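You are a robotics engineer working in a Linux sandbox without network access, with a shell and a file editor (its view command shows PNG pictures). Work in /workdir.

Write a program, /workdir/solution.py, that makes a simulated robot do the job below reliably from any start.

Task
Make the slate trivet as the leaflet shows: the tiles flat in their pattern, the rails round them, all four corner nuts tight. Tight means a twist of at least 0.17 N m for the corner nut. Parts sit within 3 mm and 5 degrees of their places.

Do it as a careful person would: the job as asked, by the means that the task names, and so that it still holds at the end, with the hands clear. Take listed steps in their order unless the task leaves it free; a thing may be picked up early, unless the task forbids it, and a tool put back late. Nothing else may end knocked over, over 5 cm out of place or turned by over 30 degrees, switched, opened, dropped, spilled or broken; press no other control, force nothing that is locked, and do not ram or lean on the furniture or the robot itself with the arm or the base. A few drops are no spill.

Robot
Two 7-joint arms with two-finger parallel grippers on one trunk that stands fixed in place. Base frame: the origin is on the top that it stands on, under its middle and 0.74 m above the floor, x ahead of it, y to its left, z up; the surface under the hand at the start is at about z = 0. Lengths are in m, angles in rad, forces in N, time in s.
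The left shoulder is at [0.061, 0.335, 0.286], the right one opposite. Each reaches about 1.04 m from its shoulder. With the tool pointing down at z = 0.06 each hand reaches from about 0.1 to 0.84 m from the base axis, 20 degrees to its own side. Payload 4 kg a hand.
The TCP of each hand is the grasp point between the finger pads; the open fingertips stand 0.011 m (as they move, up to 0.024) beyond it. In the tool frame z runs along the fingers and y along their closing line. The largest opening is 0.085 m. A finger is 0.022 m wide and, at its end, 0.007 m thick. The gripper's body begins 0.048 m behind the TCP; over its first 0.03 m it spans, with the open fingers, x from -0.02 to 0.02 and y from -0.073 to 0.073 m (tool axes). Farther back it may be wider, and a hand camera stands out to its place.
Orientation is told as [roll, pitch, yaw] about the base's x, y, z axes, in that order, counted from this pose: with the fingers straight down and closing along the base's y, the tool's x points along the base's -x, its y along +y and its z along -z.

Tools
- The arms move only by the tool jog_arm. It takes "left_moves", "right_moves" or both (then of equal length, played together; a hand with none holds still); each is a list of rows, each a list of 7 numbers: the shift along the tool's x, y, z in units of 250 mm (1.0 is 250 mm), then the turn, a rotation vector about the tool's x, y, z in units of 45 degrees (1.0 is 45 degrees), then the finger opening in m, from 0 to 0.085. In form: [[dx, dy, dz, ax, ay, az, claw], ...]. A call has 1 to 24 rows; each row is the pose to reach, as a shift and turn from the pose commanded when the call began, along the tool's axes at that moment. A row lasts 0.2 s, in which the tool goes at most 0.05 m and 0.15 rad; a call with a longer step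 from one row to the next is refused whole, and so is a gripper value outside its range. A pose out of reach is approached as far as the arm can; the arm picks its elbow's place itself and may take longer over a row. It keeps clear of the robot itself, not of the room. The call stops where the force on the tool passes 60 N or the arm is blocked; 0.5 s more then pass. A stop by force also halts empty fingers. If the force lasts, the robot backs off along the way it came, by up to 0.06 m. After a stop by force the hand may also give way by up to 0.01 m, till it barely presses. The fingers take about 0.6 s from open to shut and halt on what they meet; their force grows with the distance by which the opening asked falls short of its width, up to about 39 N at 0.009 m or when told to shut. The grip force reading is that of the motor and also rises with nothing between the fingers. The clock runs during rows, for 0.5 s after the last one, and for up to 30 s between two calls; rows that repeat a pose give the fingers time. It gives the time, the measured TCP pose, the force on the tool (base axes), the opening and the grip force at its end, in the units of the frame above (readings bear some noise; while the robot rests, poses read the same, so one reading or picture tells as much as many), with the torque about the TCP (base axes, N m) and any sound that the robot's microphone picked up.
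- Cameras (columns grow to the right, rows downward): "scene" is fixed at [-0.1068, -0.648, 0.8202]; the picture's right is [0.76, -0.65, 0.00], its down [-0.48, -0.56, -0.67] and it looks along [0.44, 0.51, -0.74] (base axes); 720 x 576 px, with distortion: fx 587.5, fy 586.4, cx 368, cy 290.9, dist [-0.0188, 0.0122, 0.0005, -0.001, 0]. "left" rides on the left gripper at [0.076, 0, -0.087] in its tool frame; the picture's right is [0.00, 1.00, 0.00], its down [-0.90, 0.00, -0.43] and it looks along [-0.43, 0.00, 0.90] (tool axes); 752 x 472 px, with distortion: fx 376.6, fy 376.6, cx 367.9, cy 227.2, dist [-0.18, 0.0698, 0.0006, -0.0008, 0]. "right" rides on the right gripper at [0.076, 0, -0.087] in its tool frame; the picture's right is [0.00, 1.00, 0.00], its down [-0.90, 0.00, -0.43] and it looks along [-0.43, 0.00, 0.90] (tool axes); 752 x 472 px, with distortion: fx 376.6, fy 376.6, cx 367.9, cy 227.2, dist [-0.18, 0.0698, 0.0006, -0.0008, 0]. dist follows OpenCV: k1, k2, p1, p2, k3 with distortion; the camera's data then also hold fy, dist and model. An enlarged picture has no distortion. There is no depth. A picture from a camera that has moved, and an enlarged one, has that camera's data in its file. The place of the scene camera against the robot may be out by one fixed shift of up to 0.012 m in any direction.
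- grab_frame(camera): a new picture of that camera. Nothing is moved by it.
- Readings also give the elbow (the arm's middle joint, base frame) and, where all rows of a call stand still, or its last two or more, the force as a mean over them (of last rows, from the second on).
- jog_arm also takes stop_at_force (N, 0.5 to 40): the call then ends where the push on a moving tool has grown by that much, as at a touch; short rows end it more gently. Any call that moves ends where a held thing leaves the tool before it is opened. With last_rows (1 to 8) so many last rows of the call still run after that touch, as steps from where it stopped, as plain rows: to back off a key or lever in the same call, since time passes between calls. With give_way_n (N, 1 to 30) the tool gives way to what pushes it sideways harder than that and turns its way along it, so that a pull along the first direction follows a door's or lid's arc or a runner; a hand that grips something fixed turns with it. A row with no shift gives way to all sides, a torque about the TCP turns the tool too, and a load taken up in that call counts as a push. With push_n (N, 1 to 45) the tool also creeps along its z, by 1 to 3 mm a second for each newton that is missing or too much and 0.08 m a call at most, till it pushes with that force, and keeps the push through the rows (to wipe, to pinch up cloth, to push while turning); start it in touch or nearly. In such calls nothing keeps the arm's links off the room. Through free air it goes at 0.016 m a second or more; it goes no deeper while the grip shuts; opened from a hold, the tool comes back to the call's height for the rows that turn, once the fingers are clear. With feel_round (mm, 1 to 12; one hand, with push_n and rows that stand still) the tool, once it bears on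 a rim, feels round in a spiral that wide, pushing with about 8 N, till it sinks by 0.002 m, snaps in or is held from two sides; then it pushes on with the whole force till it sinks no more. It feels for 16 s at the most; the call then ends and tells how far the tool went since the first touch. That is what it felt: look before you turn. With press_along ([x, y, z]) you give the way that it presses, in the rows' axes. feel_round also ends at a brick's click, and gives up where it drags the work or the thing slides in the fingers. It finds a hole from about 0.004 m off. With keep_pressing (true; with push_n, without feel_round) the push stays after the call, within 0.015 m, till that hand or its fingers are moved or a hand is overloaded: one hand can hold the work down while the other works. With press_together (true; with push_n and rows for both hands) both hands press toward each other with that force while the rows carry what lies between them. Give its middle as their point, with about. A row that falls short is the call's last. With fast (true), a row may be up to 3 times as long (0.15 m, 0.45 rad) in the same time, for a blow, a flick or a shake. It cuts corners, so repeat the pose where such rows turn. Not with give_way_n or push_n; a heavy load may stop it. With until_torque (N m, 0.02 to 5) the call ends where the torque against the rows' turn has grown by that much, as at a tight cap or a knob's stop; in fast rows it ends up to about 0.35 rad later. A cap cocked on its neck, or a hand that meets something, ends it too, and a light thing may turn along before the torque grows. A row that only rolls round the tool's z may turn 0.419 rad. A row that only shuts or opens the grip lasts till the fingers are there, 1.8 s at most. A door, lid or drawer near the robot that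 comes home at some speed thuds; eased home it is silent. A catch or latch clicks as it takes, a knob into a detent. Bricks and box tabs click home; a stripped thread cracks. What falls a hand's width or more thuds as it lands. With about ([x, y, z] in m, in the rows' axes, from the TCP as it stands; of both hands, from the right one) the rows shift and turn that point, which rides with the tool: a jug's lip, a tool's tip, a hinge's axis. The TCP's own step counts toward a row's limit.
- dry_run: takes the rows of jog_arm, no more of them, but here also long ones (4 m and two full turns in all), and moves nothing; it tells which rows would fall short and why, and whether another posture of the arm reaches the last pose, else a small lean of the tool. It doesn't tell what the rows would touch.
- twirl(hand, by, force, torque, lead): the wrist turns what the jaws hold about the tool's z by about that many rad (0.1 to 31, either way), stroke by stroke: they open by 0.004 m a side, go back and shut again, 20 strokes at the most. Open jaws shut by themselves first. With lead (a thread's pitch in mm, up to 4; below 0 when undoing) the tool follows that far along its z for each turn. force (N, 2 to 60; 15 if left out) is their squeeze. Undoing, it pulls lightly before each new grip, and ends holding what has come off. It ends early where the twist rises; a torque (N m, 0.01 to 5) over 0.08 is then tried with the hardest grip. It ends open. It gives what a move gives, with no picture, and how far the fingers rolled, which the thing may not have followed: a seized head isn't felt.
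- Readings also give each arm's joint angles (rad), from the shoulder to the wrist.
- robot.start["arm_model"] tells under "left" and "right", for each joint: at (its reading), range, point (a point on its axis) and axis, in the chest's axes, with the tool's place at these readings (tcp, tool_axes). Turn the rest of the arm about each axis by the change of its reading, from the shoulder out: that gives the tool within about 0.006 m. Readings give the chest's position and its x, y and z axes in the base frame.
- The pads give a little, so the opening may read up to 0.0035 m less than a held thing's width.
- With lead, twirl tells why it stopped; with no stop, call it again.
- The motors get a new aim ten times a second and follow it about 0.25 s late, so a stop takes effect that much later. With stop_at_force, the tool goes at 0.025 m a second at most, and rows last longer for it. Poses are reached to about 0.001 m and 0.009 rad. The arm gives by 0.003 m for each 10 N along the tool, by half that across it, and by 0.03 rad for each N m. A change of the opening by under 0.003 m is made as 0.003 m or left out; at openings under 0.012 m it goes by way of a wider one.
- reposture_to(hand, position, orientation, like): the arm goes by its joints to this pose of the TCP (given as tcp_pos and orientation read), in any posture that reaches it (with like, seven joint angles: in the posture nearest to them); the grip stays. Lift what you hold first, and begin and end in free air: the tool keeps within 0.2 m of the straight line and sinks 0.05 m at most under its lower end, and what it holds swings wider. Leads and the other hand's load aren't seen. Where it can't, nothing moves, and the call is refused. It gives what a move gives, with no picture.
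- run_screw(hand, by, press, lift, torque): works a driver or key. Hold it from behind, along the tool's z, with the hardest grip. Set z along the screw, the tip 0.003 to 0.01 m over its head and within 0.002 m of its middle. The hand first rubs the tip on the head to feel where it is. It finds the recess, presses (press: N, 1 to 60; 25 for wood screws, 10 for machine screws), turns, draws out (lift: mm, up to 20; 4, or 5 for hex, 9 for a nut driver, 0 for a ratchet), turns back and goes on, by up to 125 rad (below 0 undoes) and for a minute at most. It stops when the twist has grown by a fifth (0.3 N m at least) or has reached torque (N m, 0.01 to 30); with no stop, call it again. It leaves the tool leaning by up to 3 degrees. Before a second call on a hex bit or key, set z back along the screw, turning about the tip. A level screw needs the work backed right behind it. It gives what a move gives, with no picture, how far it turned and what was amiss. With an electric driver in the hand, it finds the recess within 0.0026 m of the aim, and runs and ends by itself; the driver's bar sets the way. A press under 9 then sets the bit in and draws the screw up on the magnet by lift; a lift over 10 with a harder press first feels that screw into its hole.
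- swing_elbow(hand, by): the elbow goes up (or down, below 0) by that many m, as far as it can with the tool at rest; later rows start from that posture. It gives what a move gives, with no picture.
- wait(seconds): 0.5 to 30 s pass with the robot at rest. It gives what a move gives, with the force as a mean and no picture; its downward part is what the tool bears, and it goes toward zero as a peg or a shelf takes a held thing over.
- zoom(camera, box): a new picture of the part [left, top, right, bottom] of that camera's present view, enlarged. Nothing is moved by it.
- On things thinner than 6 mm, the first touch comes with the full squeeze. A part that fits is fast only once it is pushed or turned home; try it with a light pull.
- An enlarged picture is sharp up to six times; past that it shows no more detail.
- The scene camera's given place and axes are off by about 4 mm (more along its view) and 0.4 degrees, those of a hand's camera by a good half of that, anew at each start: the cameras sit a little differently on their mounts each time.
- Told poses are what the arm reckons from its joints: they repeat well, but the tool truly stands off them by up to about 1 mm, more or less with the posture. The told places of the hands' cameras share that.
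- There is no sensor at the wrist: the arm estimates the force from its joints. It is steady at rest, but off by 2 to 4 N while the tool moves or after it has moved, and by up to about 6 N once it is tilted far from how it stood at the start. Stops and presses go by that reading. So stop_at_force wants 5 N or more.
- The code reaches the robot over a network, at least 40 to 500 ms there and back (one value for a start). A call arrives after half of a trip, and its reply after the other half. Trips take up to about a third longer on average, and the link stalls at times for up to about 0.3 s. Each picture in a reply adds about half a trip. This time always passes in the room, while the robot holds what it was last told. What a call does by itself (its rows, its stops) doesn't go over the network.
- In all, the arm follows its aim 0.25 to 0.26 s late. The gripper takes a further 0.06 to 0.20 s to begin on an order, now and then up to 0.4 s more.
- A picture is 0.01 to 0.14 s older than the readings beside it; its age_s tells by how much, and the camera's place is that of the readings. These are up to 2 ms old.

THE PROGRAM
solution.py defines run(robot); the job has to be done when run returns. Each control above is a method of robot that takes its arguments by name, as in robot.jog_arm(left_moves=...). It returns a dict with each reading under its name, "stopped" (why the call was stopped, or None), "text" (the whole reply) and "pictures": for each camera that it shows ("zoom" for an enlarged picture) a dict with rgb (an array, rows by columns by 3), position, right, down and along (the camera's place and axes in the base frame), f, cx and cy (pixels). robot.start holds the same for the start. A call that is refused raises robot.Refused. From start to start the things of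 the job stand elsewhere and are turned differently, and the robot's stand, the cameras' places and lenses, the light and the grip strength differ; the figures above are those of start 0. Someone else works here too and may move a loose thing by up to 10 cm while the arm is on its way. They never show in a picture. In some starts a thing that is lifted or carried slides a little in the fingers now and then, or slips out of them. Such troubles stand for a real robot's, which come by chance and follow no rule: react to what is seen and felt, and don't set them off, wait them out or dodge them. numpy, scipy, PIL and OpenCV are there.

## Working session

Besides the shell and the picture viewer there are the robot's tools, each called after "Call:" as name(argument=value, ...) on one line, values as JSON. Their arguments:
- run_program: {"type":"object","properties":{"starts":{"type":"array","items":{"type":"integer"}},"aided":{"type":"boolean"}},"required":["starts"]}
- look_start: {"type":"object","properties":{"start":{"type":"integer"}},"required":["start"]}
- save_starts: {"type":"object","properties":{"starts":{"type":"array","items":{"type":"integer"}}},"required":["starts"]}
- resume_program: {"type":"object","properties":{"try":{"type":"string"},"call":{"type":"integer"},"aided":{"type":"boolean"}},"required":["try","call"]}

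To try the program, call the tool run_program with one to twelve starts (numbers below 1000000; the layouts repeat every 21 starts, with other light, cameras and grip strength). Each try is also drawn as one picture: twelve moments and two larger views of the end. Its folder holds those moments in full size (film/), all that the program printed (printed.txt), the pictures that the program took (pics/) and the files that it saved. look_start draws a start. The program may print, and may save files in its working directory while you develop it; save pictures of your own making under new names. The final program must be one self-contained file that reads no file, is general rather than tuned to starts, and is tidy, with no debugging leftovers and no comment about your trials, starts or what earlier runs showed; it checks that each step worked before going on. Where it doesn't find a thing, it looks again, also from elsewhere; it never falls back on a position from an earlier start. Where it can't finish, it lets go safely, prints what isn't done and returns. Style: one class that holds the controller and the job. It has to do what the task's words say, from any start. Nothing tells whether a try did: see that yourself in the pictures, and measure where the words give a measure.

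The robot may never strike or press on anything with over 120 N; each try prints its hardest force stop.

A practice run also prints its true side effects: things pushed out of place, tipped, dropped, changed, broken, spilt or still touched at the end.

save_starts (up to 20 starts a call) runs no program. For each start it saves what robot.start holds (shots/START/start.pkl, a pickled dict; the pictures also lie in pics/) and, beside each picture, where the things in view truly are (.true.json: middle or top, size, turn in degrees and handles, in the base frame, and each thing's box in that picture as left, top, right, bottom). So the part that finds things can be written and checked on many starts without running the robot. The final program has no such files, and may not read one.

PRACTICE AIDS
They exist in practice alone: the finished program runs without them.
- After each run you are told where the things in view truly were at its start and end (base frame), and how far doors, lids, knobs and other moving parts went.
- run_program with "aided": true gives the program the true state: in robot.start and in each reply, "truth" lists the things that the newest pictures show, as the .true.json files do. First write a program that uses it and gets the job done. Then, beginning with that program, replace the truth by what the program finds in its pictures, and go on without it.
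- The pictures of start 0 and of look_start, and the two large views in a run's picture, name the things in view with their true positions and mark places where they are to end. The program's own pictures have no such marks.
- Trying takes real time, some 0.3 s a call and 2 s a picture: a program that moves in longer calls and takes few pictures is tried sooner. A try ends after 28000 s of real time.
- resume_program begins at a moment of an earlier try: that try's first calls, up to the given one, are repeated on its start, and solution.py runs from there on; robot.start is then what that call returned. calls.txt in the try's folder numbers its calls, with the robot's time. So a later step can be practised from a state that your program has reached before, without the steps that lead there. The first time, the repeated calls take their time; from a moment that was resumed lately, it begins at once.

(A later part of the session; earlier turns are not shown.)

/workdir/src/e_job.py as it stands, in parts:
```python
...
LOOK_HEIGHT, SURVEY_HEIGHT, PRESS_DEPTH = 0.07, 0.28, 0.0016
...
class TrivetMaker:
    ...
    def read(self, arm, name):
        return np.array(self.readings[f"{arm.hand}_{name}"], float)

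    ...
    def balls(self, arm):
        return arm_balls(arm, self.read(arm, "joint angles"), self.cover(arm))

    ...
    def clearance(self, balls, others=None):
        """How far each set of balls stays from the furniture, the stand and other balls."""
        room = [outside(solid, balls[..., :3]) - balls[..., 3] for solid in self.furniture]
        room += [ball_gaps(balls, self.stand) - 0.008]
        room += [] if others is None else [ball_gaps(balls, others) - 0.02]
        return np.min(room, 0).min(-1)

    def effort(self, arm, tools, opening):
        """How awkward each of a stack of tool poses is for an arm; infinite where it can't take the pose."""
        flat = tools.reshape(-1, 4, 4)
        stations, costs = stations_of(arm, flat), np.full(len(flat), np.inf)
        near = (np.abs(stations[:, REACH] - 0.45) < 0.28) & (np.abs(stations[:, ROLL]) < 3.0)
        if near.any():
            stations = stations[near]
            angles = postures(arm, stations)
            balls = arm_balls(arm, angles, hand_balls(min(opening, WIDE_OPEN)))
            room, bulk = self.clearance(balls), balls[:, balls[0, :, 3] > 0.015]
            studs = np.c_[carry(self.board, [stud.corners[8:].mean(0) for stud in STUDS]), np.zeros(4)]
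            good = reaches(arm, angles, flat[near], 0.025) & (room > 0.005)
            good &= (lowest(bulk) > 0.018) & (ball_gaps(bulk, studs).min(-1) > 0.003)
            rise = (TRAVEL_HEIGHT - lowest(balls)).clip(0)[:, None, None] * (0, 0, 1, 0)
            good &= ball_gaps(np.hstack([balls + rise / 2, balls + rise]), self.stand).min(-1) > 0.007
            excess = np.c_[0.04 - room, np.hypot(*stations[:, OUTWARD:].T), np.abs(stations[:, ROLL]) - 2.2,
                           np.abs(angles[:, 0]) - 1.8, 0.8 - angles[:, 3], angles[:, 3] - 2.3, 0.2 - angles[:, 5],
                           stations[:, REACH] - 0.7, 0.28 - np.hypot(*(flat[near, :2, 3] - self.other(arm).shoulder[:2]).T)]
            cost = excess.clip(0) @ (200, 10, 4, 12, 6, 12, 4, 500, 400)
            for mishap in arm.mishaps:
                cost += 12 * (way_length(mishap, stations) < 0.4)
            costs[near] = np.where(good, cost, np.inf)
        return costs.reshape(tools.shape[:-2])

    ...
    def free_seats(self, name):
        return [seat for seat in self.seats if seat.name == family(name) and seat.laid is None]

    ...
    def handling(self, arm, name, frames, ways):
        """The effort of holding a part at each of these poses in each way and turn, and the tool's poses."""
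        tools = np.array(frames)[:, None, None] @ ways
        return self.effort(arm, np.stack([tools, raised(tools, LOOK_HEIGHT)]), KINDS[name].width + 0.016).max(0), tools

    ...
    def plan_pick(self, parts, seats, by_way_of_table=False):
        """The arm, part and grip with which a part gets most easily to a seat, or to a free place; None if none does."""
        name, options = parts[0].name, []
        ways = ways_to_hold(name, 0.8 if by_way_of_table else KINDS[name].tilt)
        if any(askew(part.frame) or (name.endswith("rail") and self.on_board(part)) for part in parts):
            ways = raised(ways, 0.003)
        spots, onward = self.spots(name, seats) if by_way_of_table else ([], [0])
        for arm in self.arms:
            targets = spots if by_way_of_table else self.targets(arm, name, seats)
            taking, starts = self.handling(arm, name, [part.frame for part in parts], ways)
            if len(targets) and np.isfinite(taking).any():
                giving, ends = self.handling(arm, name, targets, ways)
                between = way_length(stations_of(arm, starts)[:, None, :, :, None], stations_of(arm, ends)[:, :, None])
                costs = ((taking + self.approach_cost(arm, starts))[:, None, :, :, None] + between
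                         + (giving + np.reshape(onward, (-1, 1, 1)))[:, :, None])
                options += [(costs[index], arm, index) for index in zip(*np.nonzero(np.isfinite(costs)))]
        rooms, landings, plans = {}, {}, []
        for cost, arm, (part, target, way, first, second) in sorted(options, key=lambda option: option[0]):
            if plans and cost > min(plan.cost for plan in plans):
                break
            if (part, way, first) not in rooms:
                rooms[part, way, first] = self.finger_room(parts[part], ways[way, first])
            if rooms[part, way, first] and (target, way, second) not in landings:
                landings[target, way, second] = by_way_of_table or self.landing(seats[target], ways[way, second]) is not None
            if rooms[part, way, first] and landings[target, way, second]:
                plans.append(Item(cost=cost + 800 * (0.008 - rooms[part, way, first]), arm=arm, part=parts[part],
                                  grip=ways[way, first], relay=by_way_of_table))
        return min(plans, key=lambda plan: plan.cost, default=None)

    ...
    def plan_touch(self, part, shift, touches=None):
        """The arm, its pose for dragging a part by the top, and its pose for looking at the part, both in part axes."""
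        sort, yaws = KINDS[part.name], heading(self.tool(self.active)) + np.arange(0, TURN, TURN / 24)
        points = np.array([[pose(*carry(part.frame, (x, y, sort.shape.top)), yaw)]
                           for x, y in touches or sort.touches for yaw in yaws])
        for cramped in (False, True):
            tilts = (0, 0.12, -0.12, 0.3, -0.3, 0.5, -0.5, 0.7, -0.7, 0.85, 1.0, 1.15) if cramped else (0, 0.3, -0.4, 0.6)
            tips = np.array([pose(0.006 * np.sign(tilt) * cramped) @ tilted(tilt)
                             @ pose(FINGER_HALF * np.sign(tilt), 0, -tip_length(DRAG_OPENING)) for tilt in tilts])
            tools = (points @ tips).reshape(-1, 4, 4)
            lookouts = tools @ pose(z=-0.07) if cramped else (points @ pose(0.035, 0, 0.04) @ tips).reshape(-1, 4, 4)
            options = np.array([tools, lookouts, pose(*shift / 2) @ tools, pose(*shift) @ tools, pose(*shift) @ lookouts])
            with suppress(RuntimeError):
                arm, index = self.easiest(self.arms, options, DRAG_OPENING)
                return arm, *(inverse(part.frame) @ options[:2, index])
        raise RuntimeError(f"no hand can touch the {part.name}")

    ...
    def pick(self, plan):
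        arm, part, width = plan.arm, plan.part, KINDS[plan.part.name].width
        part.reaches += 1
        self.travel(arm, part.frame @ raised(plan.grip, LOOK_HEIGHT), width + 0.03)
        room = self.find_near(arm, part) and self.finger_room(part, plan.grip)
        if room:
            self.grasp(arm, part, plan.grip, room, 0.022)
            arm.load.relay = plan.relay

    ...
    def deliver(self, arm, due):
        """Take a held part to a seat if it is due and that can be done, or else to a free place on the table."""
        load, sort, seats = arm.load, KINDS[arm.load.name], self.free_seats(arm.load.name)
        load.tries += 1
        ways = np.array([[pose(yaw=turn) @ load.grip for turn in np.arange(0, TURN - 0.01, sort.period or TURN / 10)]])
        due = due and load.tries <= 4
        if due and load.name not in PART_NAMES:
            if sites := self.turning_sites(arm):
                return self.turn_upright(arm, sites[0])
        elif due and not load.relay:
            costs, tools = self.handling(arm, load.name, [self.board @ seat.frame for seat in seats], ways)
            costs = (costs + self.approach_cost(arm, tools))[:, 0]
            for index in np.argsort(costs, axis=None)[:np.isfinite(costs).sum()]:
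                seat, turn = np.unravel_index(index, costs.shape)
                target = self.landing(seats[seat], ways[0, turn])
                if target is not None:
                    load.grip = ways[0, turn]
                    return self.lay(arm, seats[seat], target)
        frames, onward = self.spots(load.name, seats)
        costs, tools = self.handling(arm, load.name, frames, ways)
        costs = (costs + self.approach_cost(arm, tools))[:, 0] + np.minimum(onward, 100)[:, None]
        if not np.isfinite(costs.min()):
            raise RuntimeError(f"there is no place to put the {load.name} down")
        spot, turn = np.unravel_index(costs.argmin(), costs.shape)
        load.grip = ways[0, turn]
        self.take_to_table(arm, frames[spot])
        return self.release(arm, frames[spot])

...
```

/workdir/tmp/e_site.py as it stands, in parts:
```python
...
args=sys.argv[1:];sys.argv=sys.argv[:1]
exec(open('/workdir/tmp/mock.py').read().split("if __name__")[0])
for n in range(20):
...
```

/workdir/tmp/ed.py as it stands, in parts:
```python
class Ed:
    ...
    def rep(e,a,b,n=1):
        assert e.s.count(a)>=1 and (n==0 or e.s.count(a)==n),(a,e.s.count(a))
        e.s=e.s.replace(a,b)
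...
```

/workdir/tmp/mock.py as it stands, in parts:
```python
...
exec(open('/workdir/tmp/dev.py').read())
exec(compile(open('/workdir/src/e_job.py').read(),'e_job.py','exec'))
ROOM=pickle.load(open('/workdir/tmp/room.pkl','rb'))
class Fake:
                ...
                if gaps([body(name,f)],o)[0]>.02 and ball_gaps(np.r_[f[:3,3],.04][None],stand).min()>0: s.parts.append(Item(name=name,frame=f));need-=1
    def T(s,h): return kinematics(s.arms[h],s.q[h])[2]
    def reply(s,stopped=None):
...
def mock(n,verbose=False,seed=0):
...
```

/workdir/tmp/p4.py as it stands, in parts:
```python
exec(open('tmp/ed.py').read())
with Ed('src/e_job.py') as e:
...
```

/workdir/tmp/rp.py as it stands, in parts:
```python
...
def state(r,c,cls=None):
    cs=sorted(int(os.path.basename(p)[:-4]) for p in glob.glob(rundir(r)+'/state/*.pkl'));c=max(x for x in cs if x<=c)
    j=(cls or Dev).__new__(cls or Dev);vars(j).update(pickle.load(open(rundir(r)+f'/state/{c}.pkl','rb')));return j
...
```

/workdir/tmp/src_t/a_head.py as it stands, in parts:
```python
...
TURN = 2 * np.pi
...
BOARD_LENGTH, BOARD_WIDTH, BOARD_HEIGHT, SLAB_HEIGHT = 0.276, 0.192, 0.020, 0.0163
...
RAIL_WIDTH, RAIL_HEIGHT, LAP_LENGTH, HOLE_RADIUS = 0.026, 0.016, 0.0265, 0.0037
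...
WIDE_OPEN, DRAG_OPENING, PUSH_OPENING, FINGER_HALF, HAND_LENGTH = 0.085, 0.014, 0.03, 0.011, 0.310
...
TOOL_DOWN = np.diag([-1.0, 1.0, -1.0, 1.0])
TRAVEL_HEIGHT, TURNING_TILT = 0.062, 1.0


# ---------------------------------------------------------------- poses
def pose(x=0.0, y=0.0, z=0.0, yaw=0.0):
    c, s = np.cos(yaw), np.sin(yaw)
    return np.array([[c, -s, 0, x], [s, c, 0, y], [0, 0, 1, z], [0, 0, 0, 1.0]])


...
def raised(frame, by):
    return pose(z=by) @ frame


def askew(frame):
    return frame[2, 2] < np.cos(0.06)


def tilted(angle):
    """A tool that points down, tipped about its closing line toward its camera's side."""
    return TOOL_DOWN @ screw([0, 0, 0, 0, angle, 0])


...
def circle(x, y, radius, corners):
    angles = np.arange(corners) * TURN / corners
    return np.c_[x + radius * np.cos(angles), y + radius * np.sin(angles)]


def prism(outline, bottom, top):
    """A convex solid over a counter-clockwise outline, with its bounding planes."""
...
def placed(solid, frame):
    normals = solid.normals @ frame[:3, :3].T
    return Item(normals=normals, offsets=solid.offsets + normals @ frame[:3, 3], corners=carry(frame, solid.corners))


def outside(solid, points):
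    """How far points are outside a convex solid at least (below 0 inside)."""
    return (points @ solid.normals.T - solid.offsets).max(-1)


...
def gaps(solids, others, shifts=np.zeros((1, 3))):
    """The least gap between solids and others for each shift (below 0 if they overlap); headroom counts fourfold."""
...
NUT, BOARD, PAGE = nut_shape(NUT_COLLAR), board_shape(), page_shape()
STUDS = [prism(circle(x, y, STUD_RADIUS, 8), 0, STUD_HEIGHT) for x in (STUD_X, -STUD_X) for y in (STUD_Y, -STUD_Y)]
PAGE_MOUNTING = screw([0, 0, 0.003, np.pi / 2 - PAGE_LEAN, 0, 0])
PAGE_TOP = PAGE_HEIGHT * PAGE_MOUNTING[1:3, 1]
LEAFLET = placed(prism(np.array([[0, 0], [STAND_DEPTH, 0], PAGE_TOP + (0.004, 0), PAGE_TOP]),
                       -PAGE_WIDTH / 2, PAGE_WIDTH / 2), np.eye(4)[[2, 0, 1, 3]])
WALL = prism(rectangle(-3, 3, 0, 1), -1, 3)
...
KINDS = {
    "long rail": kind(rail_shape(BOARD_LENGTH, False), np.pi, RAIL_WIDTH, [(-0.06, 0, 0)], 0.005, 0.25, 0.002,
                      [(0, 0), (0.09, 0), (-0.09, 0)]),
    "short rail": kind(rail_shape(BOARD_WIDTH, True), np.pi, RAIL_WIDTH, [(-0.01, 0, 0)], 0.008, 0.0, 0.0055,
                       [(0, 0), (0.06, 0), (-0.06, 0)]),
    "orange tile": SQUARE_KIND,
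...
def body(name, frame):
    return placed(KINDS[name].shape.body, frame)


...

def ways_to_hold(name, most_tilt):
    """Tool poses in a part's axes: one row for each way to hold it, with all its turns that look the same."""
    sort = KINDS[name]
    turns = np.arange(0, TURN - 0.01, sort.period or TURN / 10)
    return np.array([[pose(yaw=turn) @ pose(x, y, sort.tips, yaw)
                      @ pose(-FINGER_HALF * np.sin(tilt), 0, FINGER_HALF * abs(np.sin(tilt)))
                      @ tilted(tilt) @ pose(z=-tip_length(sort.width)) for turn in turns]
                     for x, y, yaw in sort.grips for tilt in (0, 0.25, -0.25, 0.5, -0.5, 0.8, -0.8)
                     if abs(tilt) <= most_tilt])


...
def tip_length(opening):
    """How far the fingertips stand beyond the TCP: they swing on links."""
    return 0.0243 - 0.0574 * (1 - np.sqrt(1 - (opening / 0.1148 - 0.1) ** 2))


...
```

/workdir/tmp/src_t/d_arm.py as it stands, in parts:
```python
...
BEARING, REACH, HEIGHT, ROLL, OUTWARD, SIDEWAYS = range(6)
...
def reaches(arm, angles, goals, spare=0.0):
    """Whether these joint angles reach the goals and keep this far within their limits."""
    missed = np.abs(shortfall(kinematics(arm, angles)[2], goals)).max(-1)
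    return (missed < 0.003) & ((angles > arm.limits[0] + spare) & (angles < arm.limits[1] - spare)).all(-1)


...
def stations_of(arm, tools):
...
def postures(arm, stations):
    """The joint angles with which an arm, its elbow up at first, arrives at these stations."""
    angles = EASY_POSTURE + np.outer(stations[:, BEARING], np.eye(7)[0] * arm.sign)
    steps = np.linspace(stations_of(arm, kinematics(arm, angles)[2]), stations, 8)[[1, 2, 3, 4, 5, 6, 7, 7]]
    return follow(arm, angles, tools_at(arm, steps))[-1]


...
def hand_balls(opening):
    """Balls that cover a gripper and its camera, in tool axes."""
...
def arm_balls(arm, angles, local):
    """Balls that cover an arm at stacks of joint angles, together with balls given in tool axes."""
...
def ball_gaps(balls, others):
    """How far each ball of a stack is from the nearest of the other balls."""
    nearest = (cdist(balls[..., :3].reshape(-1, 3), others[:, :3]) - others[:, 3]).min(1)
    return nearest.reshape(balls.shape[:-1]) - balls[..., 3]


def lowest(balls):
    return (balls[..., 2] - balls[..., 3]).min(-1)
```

```bash
cd /workdir && cat > tmp/e_cr.py <<'E'
exec(open('/workdir/tmp/rp.py').read().split("if __name__")[0])
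j=state('31_33',644)
print([(p.name,p.frame[:3,3].round(4)) for p in j.loose], j.shoulders)
def ways(name,tilts,back=0,n=20):
    sort=KINDS[name];turns=np.arange(0,TURN-.01,sort.period or TURN/n)
    return np.array([[pose(yaw=turn)@pose(x,y,sort.tips,yaw)@pose(-(FINGER_HALF-back)*np.sin(t),0,FINGER_HALF*abs(np.sin(t)))@tilted(t)@pose(z=-tip_length(sort.width)) for turn in turns] for x,y,yaw in sort.grips for t in tilts])
tilts=(0,.25,-.25,.5,-.5,.8,-.8,1.0,1.15,1.3)
for p in j.loose:
  for back in (0,.005):
    W=ways('nut',tilts,back)
    for arm in j.arms:
        tools=p.frame@W
        e0=j.effort(arm,tools,.04);e1=j.effort(arm,raised(tools,.07),.04);e2=j.effort(arm,tools@pose(z=-.07),.04)
        print(p.frame[:2,3].round(3),back,arm.hand,'at',e0.min(1).round(0),'\n      +up',np.maximum(e0,e1).min(1).round(0),'\n      +back',np.maximum(e0,e2).min(1).round(0))
E
python tmp/e_cr.py
```

```text
[('nut', array([ 0.0213, -0.2542,  0.    ])), ('nut', array([0.0492, 0.0601, 0.    ]))] [[ 0.0599  0.3301  0.2857]
 [ 0.0599 -0.3299  0.2857]]
[ 0.021 -0.254] 0 left at [ inf  inf  inf  inf  inf  98.  inf 102.  inf  inf] 
      +up [ inf  inf  inf  inf  inf  inf  inf 102.  inf  inf] 
      +back [ inf  inf  inf  inf  inf  98.  inf 102.  inf  inf]
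[ 0.021 -0.254] 0 right at [inf inf inf inf inf inf inf inf inf inf] 
      +up [inf inf inf inf inf inf inf inf inf inf] 
      +back [inf inf inf inf inf inf inf inf inf inf]
[ 0.021 -0.254] 0.005 left at [inf inf inf inf inf 96. inf 99. inf inf] 
      +up [ inf  inf  inf  inf  inf  97.  inf 100.  inf  inf] 
      +back [inf inf inf inf inf 96. inf 99. inf inf]
[ 0.021 -0.254] 0.005 right at [inf inf inf inf inf inf inf inf inf inf] 
      +up [inf inf inf inf inf inf inf inf inf inf] 
      +back [inf inf inf inf inf inf inf inf inf inf]
[0.049 0.06 ] 0 left at [inf inf inf inf inf inf inf inf inf inf] 
      +up [inf inf inf inf inf inf inf inf inf inf] 
      +back [inf inf inf inf inf inf inf inf inf inf]
[0.049 0.06 ] 0 right at [inf inf 14. inf 17. 23. inf 26. inf inf] 
      +up [inf inf inf inf inf inf inf inf inf inf] 
      +back [inf inf 18. inf 24. 33. inf inf inf inf]
[0.049 0.06 ] 0.005 left at [inf inf inf inf inf inf inf inf inf inf] 
      +up [inf inf inf inf inf inf inf inf inf inf] 
      +back [inf inf inf inf inf inf inf inf inf inf]
[0.049 0.06 ] 0.005 right at [inf inf 15. inf 18. 24. inf 27. inf inf] 
      +up [inf inf inf inf inf inf inf inf inf inf] 
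      +back [inf inf 18. inf 24. 34. inf inf inf inf]
```

```bash
cd /workdir && cat > tmp/e_cr2.py <<'E'
exec(open('/workdir/tmp/rp.py').read().split("if __name__")[0])
j=state('31_33',644)
for a in j.arms: a.mishaps=[]
def ways(name,tilts,back=0,n=20):
    sort=KINDS[name];turns=np.arange(0,TURN-.01,sort.period or TURN/n)
    return np.array([[pose(yaw=turn)@pose(x,y,sort.tips,yaw)@pose(-(FINGER_HALF-back)*np.sin(t),0,FINGER_HALF*abs(np.sin(t)))@tilted(t)@pose(z=-tip_length(sort.width)) for turn in turns] for x,y,yaw in sort.grips for t in tilts])
xs=np.arange(-.04,.2,.02);ys=np.arange(-.48,.01,.02)
def chartit(W,along):
    for x in xs:
        row=''
        for y in ys:
            if min(np.hypot(x,y)-.047,np.hypot(x-.06,y+.33)-.047)<.013: row+='  ##';continue
            tools=pose(x,y)@W;look=tools@pose(z=-.07) if along else raised(tools,.07)
            c=min(j.effort(a,np.stack([tools,look]),.04).max(0).min() for a in j.arms)
            row+='   .' if not np.isfinite(c) else '%4d'%c
        print('%5.2f'%x,row)
    print()
print('     ',''.join('%4d'%round(100*y) for y in ys))
chartit(ways('nut',(0,.25,-.25,.5,-.5,.8,-.8),0,10),False)
chartit(ways('nut',(0,.25,-.25,.5,-.5,.7,-.7,.9,1.1),0.004,20),True)
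E
time python tmp/e_cr2.py
```

```text
       -48 -46 -44 -42 -40 -38 -36 -34 -32 -30 -28 -26 -24 -22 -20 -18 -16 -14 -12 -10  -8  -6  -4  -2   0
-0.04    5   6   7  10  11  14  16  19  21  21  16  15  13  12  10  11  10  13  16   9  29   .  ##  ##  ##
-0.02    5   6   7   9  14  18   .   .   .  96  82  16  14  12  10  11   9  12  11  24   .   .  ##  ##  ##
 0.00    5   6   7  11   .   .   .   .   .   . 100  83  16  12  10  11  10  12  11  23   .  ##  ##  ##  ##
 0.02    5   6   7  17   .   .  ##  ##  ##  ##   .   .  16  11  11   9   9  10  13  24  19   .  ##  ##  ##
 0.04    5   6   8  17   .  ##  ##  ##  ##  ##  ##   .  17   9  11   6   7   9  10  14  19   .  ##  ##  ##
 0.06    5   6   8   .   .  ##  ##  ##  ##  ##  ##   .  87   8  10   6   5   8   8  11  15  14   .   .   .
 0.08    5   6   7  23   .  ##  ##  ##  ##  ##  ##   .  84   7   6   6   5   7   6   8  10  11   .   .   .
 0.10    5   5   6  16   .   .  ##  ##  ##  ##   .   .  16   6   6   5   5   5   6   5   7   8   7   9   9
 0.12    5   5   6   9   .   .   .   .   .   .  90  82   9   6   5   5   5   4   4   4   3   4   4   5   5
 0.14    5   5   6   6   8  17   .  95  89  86  17   8   6   6   5   5   4   3   3   3   2   1   2   2   2
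 0.16    4   5   5   6   6   7  16  15  15  16   7   6   6   5   5   4   3   3   2   2   1   0   0   0   1
 0.18    4   4   5   5   5   6   6   6   6   6   6   5   5   5   4   4   3   2   2   2   1   0   0   0   0

-0.04    5   6   6   7   9  12  16  17  18  18  15  13  12  12   9  11  10  13  16   9  27   .  ##  ##  ##
-0.02    5   5   6   8  12  15  22  27  26  22  19  14  13  12   9  11  10  11  16  24   .   .  ##  ##  ##
 0.00    5   5   6  10  14  20   .   .   .   .  22  19  13  12   8   9  10   9  14  24  22  ##  ##  ##  ##
 0.02    5   5   6  11  15   .  ##  ##  ##  ##   . 100  14  12   8   7   8   8  13  15  22   .  ##  ##  ##
 0.04    5   6   7  11  16  ##  ##  ##  ##  ##  ##   .  15  10   7   6   7   8  10  13  15  24  ##  ##  ##
 0.06    5   6   6  11   .  ##  ##  ##  ##  ##  ##   .  13   8   7   6   6   8   8  10  12  17   .   .   .
 0.08    5   6   7  11  15  ##  ##  ##  ##  ##  ##  15  11   7   6   5   5   6   6   7   8   9   9   .   .
 0.10    5   5   6   9  13   .  ##  ##  ##  ##   .  13   9   6   6   5   5   4   5   5   5   5   5   6   6
 0.12    5   5   6   7  10  14   .   .   .   .  14  11   7   6   5   5   4   3   4   4   3   3   3   4   4
 0.14    5   5   5   6   7  10  12  13  13  12  10   7   6   5   5   5   4   3   2   3   2   1   2   2   2
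 0.16    4   5   5   5   6   7   7   9   9   7   7   6   5   5   5   4   3   3   2   2   1   0   0   0   1
 0.18    4   4   5   5   5   6   6   6   6   6   6   5   5   5   4   4   3   2   2   2   1   0   0   0   0

real	0m22.072s
user	0m21.853s
sys	0m0.396s
```

```bash
cd /workdir && cat > tmp/e_cr3.py <<'E'
exec(open('/workdir/tmp/e_cr2.py').read().split("xs=")[0])
tilts=(0,.25,-.25,.5,-.5,.6,-.6,.7,-.7,-.75,.9,1.1)
for xy in [(.0213,-.2542),(.017,-.262),(.12,-.33),(.045,.05)]:
  W=ways('nut',tilts,.004,40);tools=pose(*xy)@W;arm=j.arms[1]
  e=j.effort(arm,tools,.04);e2=j.effort(arm,tools@pose(z=-.07),.04);print(xy,e.min(1).round(0),np.maximum(e,e2).min(1).round(0))
  flat=tools.reshape(-1,4,4);st=stations_of(arm,flat);near=(np.abs(st[:,REACH]-.45)<.28)&(np.abs(st[:,ROLL])<3)
  ang=postures(arm,st);balls=arm_balls(arm,ang,hand_balls(.04));g=ball_gaps(balls,j.stand)
  ok=near&reaches(arm,ang,flat,.025)&(lowest(balls[:,balls[0,:,3]>.015])>.018)
  for k in np.argsort(-np.where(ok,g.min(1),-1))[:4]:
      o=np.argsort(g[k])[:4];print('   tilt',tilts[k//40],'st',st[k].round(2),[(i-11,round(g[k,i],4),balls[k,i,3]) for i in o])
print(hand_balls(.04))
E
time python tmp/e_cr3.py
```

```text
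(0.0213, -0.2542) [inf inf inf inf inf inf 20. inf 21. 22. inf inf] [inf inf inf inf inf inf 20. inf 21. 22. inf inf]
   tilt -0.6 st [ 2.26  0.27  0.03  0.1  -0.6  -0.06] [(np.int64(10), np.float64(0.0175), np.float64(0.006)), (np.int64(-7), np.float64(0.0221), np.float64(0.058)), (np.int64(12), np.float64(0.0251), np.float64(0.012)), (np.int64(8), np.float64(0.0261), np.float64(0.006))]
   tilt -0.75 st [ 2.38  0.3   0.03  0.13 -0.74 -0.1 ] [(np.int64(10), np.float64(0.0147), np.float64(0.006)), (np.int64(8), np.float64(0.0217), np.float64(0.006)), (np.int64(12), np.float64(0.023), np.float64(0.012)), (np.int64(14), np.float64(0.0357), np.float64(0.018))]
   tilt -0.7 st [ 2.38  0.29  0.03  0.13 -0.69 -0.09] [(np.int64(10), np.float64(0.0144), np.float64(0.006)), (np.int64(8), np.float64(0.0219), np.float64(0.006)), (np.int64(12), np.float64(0.0223), np.float64(0.012)), (np.int64(14), np.float64(0.0341), np.float64(0.018))]
   tilt -0.6 st [ 2.37  0.26  0.03  0.15 -0.59 -0.09] [(np.int64(10), np.float64(0.0139), np.float64(0.006)), (np.int64(12), np.float64(0.021), np.float64(0.012)), (np.int64(8), np.float64(0.0223), np.float64(0.006)), (np.int64(14), np.float64(0.0306), np.float64(0.018))]
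(0.017, -0.262) [inf inf inf inf inf inf 20. inf 20. 20. inf inf] [inf inf inf inf inf inf 20. inf 20. 20. inf inf]
   tilt -0.7 st [ 2.3   0.29  0.03  0.06 -0.7  -0.04] [(np.int64(10), np.float64(0.0158), np.float64(0.006)), (np.int64(-7), np.float64(0.0194), np.float64(0.058)), (np.int64(8), np.float64(0.0234), np.float64(0.006)), (np.int64(12), np.float64(0.0244), np.float64(0.012))]
   tilt -0.75 st [ 2.3   0.3   0.03  0.06 -0.75 -0.04] [(np.int64(-7), np.float64(0.0158), np.float64(0.058)), (np.int64(10), np.float64(0.0161), np.float64(0.006)), (np.int64(8), np.float64(0.0232), np.float64(0.006)), (np.int64(12), np.float64(0.0251), np.float64(0.012))]
   tilt -0.6 st [ 2.29  0.26  0.03  0.07 -0.6  -0.04] [(np.int64(10), np.float64(0.0153), np.float64(0.006)), (np.int64(12), np.float64(0.023), np.float64(0.012)), (np.int64(8), np.float64(0.0239), np.float64(0.006)), (np.int64(9), np.float64(0.0258), np.float64(0.006))]
   tilt -0.75 st [ 2.41  0.3   0.03  0.1  -0.75 -0.07] [(np.int64(10), np.float64(0.0124), np.float64(0.006)), (np.int64(8), np.float64(0.0195), np.float64(0.006)), (np.int64(12), np.float64(0.0211), np.float64(0.012)), (np.int64(9), np.float64(0.03), np.float64(0.006))]
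(0.12, -0.33) [inf inf inf inf inf inf inf inf inf inf inf inf] [inf inf inf inf inf inf inf inf inf inf inf inf]
   tilt -0.75 st [-0.    0.28  0.03  0.   -0.75 -0.  ] [(np.int64(10), np.float64(0.003), np.float64(0.006)), (np.int64(9), np.float64(0.0031), np.float64(0.006)), (np.int64(8), np.float64(0.0092), np.float64(0.006)), (np.int64(7), np.float64(0.0092), np.float64(0.006))]
   tilt -0.7 st [-0.    0.27  0.03  0.   -0.7  -0.  ] [(np.int64(10), np.float64(0.0027), np.float64(0.006)), (np.int64(9), np.float64(0.0028), np.float64(0.006)), (np.int64(8), np.float64(0.0094), np.float64(0.006)), (np.int64(7), np.float64(0.0095), np.float64(0.006))]
   tilt -0.75 st [-0.12  0.28  0.03 -0.03 -0.75  0.02] [(np.int64(9), np.float64(-0.0006), np.float64(0.006)), (np.int64(7), np.float64(0.0059), np.float64(0.006)), (np.int64(10), np.float64(0.0065), np.float64(0.006)), (np.int64(11), np.float64(0.0079), np.float64(0.012))]
   tilt -0.75 st [ 0.12  0.28  0.03  0.03 -0.75 -0.03] [(np.int64(10), np.float64(-0.0006), np.float64(0.006)), (np.int64(8), np.float64(0.0058), np.float64(0.006)), (np.int64(9), np.float64(0.0066), np.float64(0.006)), (np.int64(12), np.float64(0.0078), np.float64(0.012))]
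(0.045, 0.05) [inf inf inf inf inf inf inf inf inf inf inf inf] [inf inf inf inf inf inf inf inf inf inf inf inf]
   tilt 0.9 st [ 1.28  0.59  0.03  2.64 -0.79  0.43] [(np.int64(8), np.float64(0.0095), np.float64(0.006)), (np.int64(7), np.float64(0.012), np.float64(0.006)), (np.int64(10), np.float64(0.0166), np.float64(0.006)), (np.int64(9), np.float64(0.0188), np.float64(0.006))]
   tilt -0.75 st [ 1.31  0.56  0.03 -0.53 -0.65  0.38] [(np.int64(9), np.float64(0.009), np.float64(0.006)), (np.int64(10), np.float64(0.0115), np.float64(0.006)), (np.int64(7), np.float64(0.0173), np.float64(0.006)), (np.int64(11), np.float64(0.0186), np.float64(0.012))]
   tilt 0.7 st [ 1.32  0.55  0.03  2.6  -0.6   0.36] [(np.int64(8), np.float64(0.0089), np.float64(0.006)), (np.int64(7), np.float64(0.0114), np.float64(0.006)), (np.int64(10), np.float64(0.0175), np.float64(0.006)), (np.int64(12), np.float64(0.018), np.float64(0.012))]
   tilt -0.7 st [ 1.32  0.55  0.03 -0.54 -0.6   0.36] [(np.int64(9), np.float64(0.0089), np.float64(0.006)), (np.int64(10), np.float64(0.0114), np.float64(0.006)), (np.int64(7), np.float64(0.0175), np.float64(0.006)), (np.int64(11), np.float64(0.018), np.float64(0.012))]
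[[ 0.      0.     -0.1     0.044 ]
 [-0.036   0.     -0.1     0.018 ]
 [ 0.      0.     -0.12    0.054 ]
 [ 0.      0.     -0.15    0.048 ]
 [ 0.      0.     -0.185   0.048 ]
 [ 0.      0.     -0.22    0.048 ]
 [ 0.      0.     -0.26    0.048 ]
 [ 0.006   0.024   0.0175  0.006 ]
 [ 0.006  -0.024   0.0175  0.006 ]
 [-0.006   0.024   0.0175  0.006 ]
 [-0.006  -0.024   0.0175  0.006 ]
 [ 0.      0.026   0.0005  0.012 ]
 [ 0.     -0.026   0.0005  0.012 ]
 [ 0.      0.036  -0.0295  0.018 ]
 [ 0.     -0.036  -0.0295  0.018 ]
 [ 0.      0.049  -0.066   0.02  ]
 [ 0.     -0.049  -0.066   0.02  ]
 [ 0.      0.02   -0.07    0.026 ]
 [ 0.     -0.02   -0.07    0.026 ]
 [ 0.082   0.014  -0.098   0.02  ]
 [ 0.082  -0.014  -0.098   0.02  ]
 [ 0.082   0.036  -0.098   0.018 ]
 [ 0.082  -0.036  -0.098   0.018 ]
 [ 0.055   0.028  -0.15    0.024 ]
 [ 0.055  -0.028  -0.15    0.024 ]]
real	0m0.985s
user	0m1.142s
sys	0m0.036s
```

```bash
cd /workdir && cp -r src src_bak_031 && cat > tmp/p1.py <<'E'
exec(open('tmp/ed.py').read())
with Ed('src/a_head.py') as e:
    e.rep('''    turns = np.arange(0, TURN - 0.01, sort.period or TURN / 10)
    return np.array([[pose(yaw=turn) @ pose(x, y, sort.tips, yaw)
                      @ pose(-FINGER_HALF * np.sin(tilt), 0, FINGER_HALF * abs(np.sin(tilt)))
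                      @ tilted(tilt) @ pose(z=-tip_length(sort.width)) for turn in turns]
                     for x, y, yaw in sort.grips for tilt in (0, 0.25, -0.25, 0.5, -0.5, 0.8, -0.8)
                     if abs(tilt) <= most_tilt])
''','''    return np.array([[turn @ pose(x, y, sort.tips, yaw)
                      @ pose(-FINGER_HALF * np.sin(np.clip(tilt, -0.55, 0.55)), 0, FINGER_HALF * abs(np.sin(tilt)))
                      @ tilted(tilt) @ pose(z=-tip_length(sort.width)) for turn in like_turns(name)]
                     for x, y, yaw in sort.grips for tilt in TILTS if abs(tilt) <= most_tilt])
''')
    e.rep('''def ways_to_hold(name, most_tilt):''','''def like_turns(name):
    """The turns after which a part looks the same."""
    return np.array([pose(yaw=turn) for turn in np.arange(0, TURN - 0.01, KINDS[name].period or TURN / 16)])


def ways_to_hold(name, most_tilt):''')
    e.rep('''TRAVEL_HEIGHT, TURNING_TILT = 0.062, 1.0
''','''TRAVEL_HEIGHT, TURNING_TILT = 0.062, 1.0
TILTS = (0, 0.25, -0.25, 0.5, -0.5, 0.7, -0.7, 0.9, 1.1)
''')
with Ed('src/e_job.py') as e:
    e.rep('''"""How far each set of balls stays from the furniture, the stand and other balls."""''','''"""How far each set of balls stays from the furniture, the stand and other balls; fingertips get the least margin."""''')
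    e.rep('''ball_gaps(balls, self.stand) - 0.008]''','''ball_gaps(balls, self.stand) - np.minimum(balls[..., 3] - 0.009, 0.008)]''')
    e.rep('''            good &= ball_gaps(np.hstack([balls + rise / 2, balls + rise]), self.stand).min(-1) > 0.007
''','''            good &= self.clearance(np.hstack([balls + rise / 2, balls + rise])) > -0.001
''')
    e.rep('''        ways = np.array([[pose(yaw=turn) @ load.grip for turn in np.arange(0, TURN - 0.01, sort.period or TURN / 10)]])
''','''        ways = like_turns(load.name)[None] @ load.grip
''')
    e.rep('''        load, sort, seats = arm.load, KINDS[arm.load.name], self.free_seats(arm.load.name)
''','''        load, seats = arm.load, self.free_seats(arm.load.name)
''')
E
python tmp/p1.py && cat > tmp/e_cr2.py <<'E'
exec(open('/workdir/tmp/rp.py').read().split("if __name__")[0])
j=state('31_33',644)
for a in j.arms: a.mishaps=[]
xs=np.arange(-.02,.16,.01);ys=np.arange(-.43,.01,.01)
def chartit(W,along):
    for x in xs:
        row=''
        for y in ys:
            if min(np.hypot(x,y)-.047,np.hypot(x-.06,y+.33)-.047)<.013: row+=' ##';continue
            if min(np.hypot(x,y)-.047,np.hypot(x-.06,y+.33)-.047)>.055: row+='   ';continue
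            tools=pose(x,y)@W;look=tools@pose(z=-.07) if along else raised(tools,.07)
            c=min(j.effort(a,np.stack([tools,look]),.04).max(0).min() for a in j.arms)
            row+='  .' if not np.isfinite(c) else '%3d'%c
        print('%5.2f'%x,row)
    print()
print('     ',''.join('%3d'%abs(round(100*y)) for y in ys))
chartit(ways_to_hold('nut',2),True)
E
time python tmp/e_cr2.py
```

```text
       43 42 41 40 39 38 37 36 35 34 33 32 31 30 29 28 27 26 25 24 23 22 21 20 19 18 17 16 15 14 13 12 11 10  9  8  7  6  5  4  3  2  1  0
-0.02              12 14 16 17 18 23 21 21 21 20 18 16 15                                                 23 24 33 29  . ## ## ## ## ## ##
-0.01           11 13 15 18 22 25 26102 26 25 21 20 18 16 15                                              23 24 35 30  . ## ## ## ## ## ##
 0.00        10 12 14 17 21 25 27  . ##  . 26 25 21 19 17 17 13                                           25 24 20 20 ## ## ## ## ## ## ##
 0.01        11 13 15 20 22 ## ## ## ## ## ## ## 22 20 18 18 13                                           26 24 21 20  . ## ## ## ## ## ##
 0.02      9 11 14 16 22 ## ## ## ## ## ## ## ## ## 21 20 18 14 13                                        16 16 17 19 29 ## ## ## ## ## ##
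 0.03      9 12 14 16 ## ## ## ## ## ## ## ## ## ## ##106101 14 13                                           14 16 19 28 ## ## ## ## ## ##
 0.04   7  9 12 14 17 ## ## ## ## ## ## ## ## ## ## ##  .104 14 13 12                                        13 14 16 21  . ## ## ## ## ##
 0.05   7  9 11 14  . ## ## ## ## ## ## ## ## ## ## ##  .  . 14 12 11                                           13 13 15 21  . ## ## ## ##
 0.06   7  9 11 13 ## ## ## ## ## ## ## ## ## ## ## ##  . 97 13 11 11                                           10 11 12 16 17 20  .  . ##
 0.07   7  9 11 14  . ## ## ## ## ## ## ## ## ## ## ##  . 14 12 10 10                                              10 10 10 10 10 12  .  .
 0.08   7  9 11 13 15 ## ## ## ## ## ## ## ## ## ## ## 15 13 11  9  9                                                  8  8  8  9 10 10 10
 0.09      8 10 12 14 ## ## ## ## ## ## ## ## ## ## ## 14 12 10  8                                                           7  7  8  8  8
 0.10      7  9 11 14 15 ## ## ## ## ## ## ## ## ## 15 14 11  9  7                                                                 6  6  6
 0.11         9 10 12 13 15 ## ## ## ## ## ## ## 15 13 12 10  9                                                                           
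 0.12         7  9 10 12 14 14 15  .  .  . 15 14 14 12 10  9  7                                                                           
 0.13            7  9 10 11 12 13 14 13 14 13 12 11 10  9  7                                                                              
 0.14               7  9  9 10 11 11 11 11 11 10  9  9  7                                                                                 
 0.15                     7  8  9  9  9  9  9  8  7                                                                                       

real	0m12.320s
user	0m12.309s
sys	0m0.200s
```

```bash
cd /workdir && cat > tmp/p2.py <<'E'
exec(open('tmp/ed.py').read())
with Ed('src/a_head.py') as e:
    e.rep('''def askew(frame):''','''def drawn_back(tools, by):
    return tools @ pose(z=-by)


def askew(frame):''')
    e.rep('''PAGE_MOUNTING = screw''','''FRAMED_BOARD = prism(BOARD.outline, -BOARD_HEIGHT, RAIL_HEIGHT)
PAGE_MOUNTING = screw''')
with Ed('src/e_job.py') as e:
    e.rep('''np.stack([tools, raised(tools, LOOK_HEIGHT)])''','''np.stack([tools, drawn_back(tools, LOOK_HEIGHT)])''')
    e.rep('''part.frame @ raised(plan.grip, LOOK_HEIGHT), width + 0.03)''','''part.frame @ drawn_back(plan.grip, LOOK_HEIGHT), width + 0.03)''')
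    e.rep('''ways_to_hold(name, 0.8 if by_way_of_table else''','''ways_to_hold(name, max(TILTS) if by_way_of_table else''')
    e.rep('''            rise = (TRAVEL_HEIGHT - lowest(balls))''','''            good &= (outside(placed(FRAMED_BOARD, self.board), bulk[..., :3]) - bulk[..., 3]).min(-1) > -0.003
            rise = (TRAVEL_HEIGHT - lowest(balls))''')
    e.rep('''            tips = np.array([pose(0.006 * np.sign(tilt) * cramped) @ tilted(tilt)
                             @ pose(FINGER_HALF * np.sign(tilt), 0, -tip_length(DRAG_OPENING)) for tilt in tilts])
''','''            tips = np.array([tilted(tilt) @ pose(FINGER_HALF * np.sign(tilt), 0, -tip_length(DRAG_OPENING)) for tilt in tilts])
''')
    e.rep('''lookouts = tools @ pose(z=-0.07) if cramped''','''lookouts = drawn_back(tools, LOOK_HEIGHT) if cramped''')
with Ed('tmp/mock.py') as e:
    e.rep('''    def T(s,h):''','''        if os.environ.get('CRAMP'):
            small=[p for p in s.parts if 'rail' not in p.name and os.environ['CRAMP'] in p.name+' all'];posts=np.array([(0,0),(.06,.33),(.06,-.33)])
            for k in rng.permutation(len(small))[:4]:
                p=small[k]
                while True:
                    c=posts[rng.integers(3)];a=rng.uniform(-1.9,1.9);f=pose(*(c+rng.uniform(.06,.11)*np.array([np.cos(a),np.sin(a)])),0,rng.uniform(0,6.3))
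                    o=[body(q.name,q.frame) for q in s.parts if q is not p]+[placed(prism(BOARD.outline,-1,1),s.board),placed(LEAFLET,s.leaflet),placed(WALL,s.wall)]
                    g=gaps([body(p.name,f)],[prism(circle(*c,.049,24),-1,1)])[0]
                    if gaps([body(p.name,f)],o)[0]>.02 and .006<g<.03 and np.linalg.norm(f[:2,3]-s.board[:2,3])<.55: p.frame=f;print('cramped',p.name,f[:2,3].round(3),round(g,3));break
    def T(s,h):''')
E
python tmp/p2.py && export OMP_NUM_THREADS=1 OPENBLAS_NUM_THREADS=1 && (CRAMP=nut python tmp/mock.py 12 1 3 8 > tmp/m0.txt 2>&1 & CRAMP=tile python tmp/mock.py 12 1 3 8 > tmp/m1.txt 2>&1; wait; cat tmp/m0.txt tmp/m1.txt | cut -c1-170)
```

```text
cramped nut [0.047 0.261] 0.009
cramped nut [0.032 0.067] 0.013
cramped nut [ 0.048 -0.05 ] 0.008
cramped nut [ 0.017 -0.087] 0.027
  514.3 s  relay nut
  739.5 s  costly pick nut [ 0.0168 -0.0868] 31 right [ 0.69  0.26  0.03  2.14 -0.49  0.76] relay True
  747.3 s  relay nut
  974.1 s  costly pick nut [0.0468 0.2607] 32 left [-1.52  0.28  0.03  0.08 -0.7  -0.05] relay True
  983.7 s  relay nut
 1230.2 s  relay nut
 1472.8 s  the trivet is finished
== start 12.0: clock 1473 cpu 32 calls 453 pics 103 repost 7 drags 15 minroom (0.001, 1231, 0.001)
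cramped nut [0.139 0.323] 0.018
cramped nut [ 0.128 -0.384] 0.026
cramped nut [ 0.123 -0.278] 0.021
cramped nut [0.053 0.054] 0.014
  367.2 s  relay black tile
  519.9 s  relay nut
  754.9 s  relay nut
  991.1 s  relay nut
 1230.6 s  relay nut
 1462.2 s  the trivet is finished
== start 1.0: clock 1462 cpu 34 calls 457 pics 106 repost 6 drags 16 minroom (0.004, 1231, 0.004)
cramped nut [ 0.115 -0.384] 0.016
cramped nut [ 0.141 -0.331] 0.02
cramped nut [-0.004 -0.09 ] 0.028
cramped nut [ 0.065 -0.259] 0.01
  148.0 s  relay orange tile
  LIMIT left [-0.1665  0.8357 -0.2734  2.4981 -0.6657  0.4384  3.0589]
  LIMIT left [-0.1713  0.8546 -0.2795  2.4967 -0.6695  0.4207  3.0663]
  384.3 s  relay black tile
  388.5 s  the left hand has no clear way
  389.0 s  relay black tile
  549.5 s  relay nut
  786.9 s  relay nut
 1023.5 s  relay nut
 1249.1 s  costly pick nut [-0.004  -0.0897] 37 left [-1.65  0.5   0.03  0.38 -0.23 -0.09] relay True
 1268.9 s  relay nut
 1501.4 s  the trivet is finished
== start 3.0: clock 1501 cpu 36 calls 475 pics 113 repost 4 drags 17 minroom (-0.0, 1024, -0.0)
cramped nut [-0.008 -0.081] 0.021
cramped nut [0.073 0.035] 0.02
cramped nut [ 0.132 -0.318] 0.012
cramped nut [0.003 0.076] 0.015
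  299.8 s  relay beige tile
  499.0 s  relay nut
  732.4 s  relay nut
  965.0 s  relay nut
 1214.0 s  relay nut
 1465.6 s  the trivet is finished
== start 8.0: clock 1466 cpu 34 calls 461 pics 108 repost 5 drags 16 minroom (0.002, 499, 0.002)
cramped black tile [0.113 0.248] 0.016
cramped green tile [0.077 0.046] 0.011
cramped beige tile [ 0.083 -0.403] 0.009
cramped beige tile [ 0.047 -0.245] 0.009
  298.4 s  pre-drag beige tile [ 0.0827 -0.4028] by [ 0.12  -0.104  0.   ]
  346.9 s  pre-drag beige tile [ 0.0474 -0.2446] by [0.12  0.112 0.   ]
  449.0 s  pre-drag black tile [0.1131 0.2483] by [ 0.096 -0.104  0.   ]
 1059.7 s  relay nut
 1293.7 s  relay nut
 1523.3 s  the trivet is finished
== start 12.0: clock 1523 cpu 29 calls 463 pics 109 repost 13 drags 16 minroom (-0.002, 221, -0.002)
cramped green tile [ 0.133 -0.399] 0.019
cramped black tile [ 0.032 -0.238] 0.018
cramped green tile [-0.013 -0.093] 0.019
cramped black tile [0.134 0.409] 0.021
  162.0 s  relay green tile
  196.0 s  the left hand has no clear way
  197.6 s  the left hand has no clear way
  199.3 s  the left hand has no clear way
  200.9 s  the left hand has no clear way
  214.6 s  pre-drag green tile [-0.0132 -0.0931] by [0.12 0.04 0.  ]
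  377.3 s  relay black tile
  416.5 s  costly pick black tile [ 0.0318 -0.2379] 38 right [ 1.04  0.31  0.02  2.86 -0.86  0.25] relay True
  432.9 s  relay black tile
 1018.4 s  costly pick nut [ 0.2405 -0.3469] 43 left [-1.31  0.7   0.03  1.94 -0.    0.  ] relay False
 1248.0 s  relay nut
 1483.2 s  the trivet is finished
== start 1.0: clock 1483 cpu 33 calls 469 pics 105 repost 11 drags 16 minroom (0.004, 219, 0.004)
cramped grey tile [0.058 0.075] 0.012
cramped beige tile [0.161 0.36 ] 0.027
cramped orange tile [0.06  0.229] 0.018
cramped black tile [ 0.062 -0.068] 0.009
  126.6 s  relay orange tile
  161.9 s  relay orange tile
  327.9 s  pre-drag beige tile [0.1606 0.3605] by [ 0.112 -0.064  0.   ]
  403.5 s  relay black tile
  465.6 s  costly pick grey tile [0.0579 0.0755] 35 right [ 1.46  0.47  0.03 -0.62 -0.2   0.14] relay False
 1218.5 s  costly pick nut [ 0.265  -0.2812] 41 left [-1.25  0.64  0.03 -1.15 -0.    0.  ] relay False
 1471.9 s  the trivet is finished
== start 3.0: clock 1472 cpu 18 calls 451 pics 106 repost 7 drags 15 minroom (0.005, 375, 0.005)
cramped grey tile [0.154 0.308] 0.012
cramped beige tile [0.078 0.043] 0.01
cramped green tile [ 0.016 -0.103] 0.025
cramped grey tile [ 0.155 -0.35 ] 0.009
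  187.6 s  costly pick green tile [ 0.0157 -0.1034] 42 left [-1.58  0.5   0.03  0.55 -0.21 -0.13] relay False
  298.8 s  pre-drag beige tile [0.078 0.043] by [0.096 0.016 0.   ]
  401.2 s  relay grey tile
  444.0 s  relay grey tile
 1185.1 s  costly pick nut [0.2176 0.2088] 40 right [ 1.29  0.56  0.03  2.   -0.    0.  ] relay False
 1407.7 s  the trivet is finished
== start 8.0: clock 1408 cpu 14 calls 436 pics 101 repost 4 drags 14 minroom (0.001, 444, 0.001)
```

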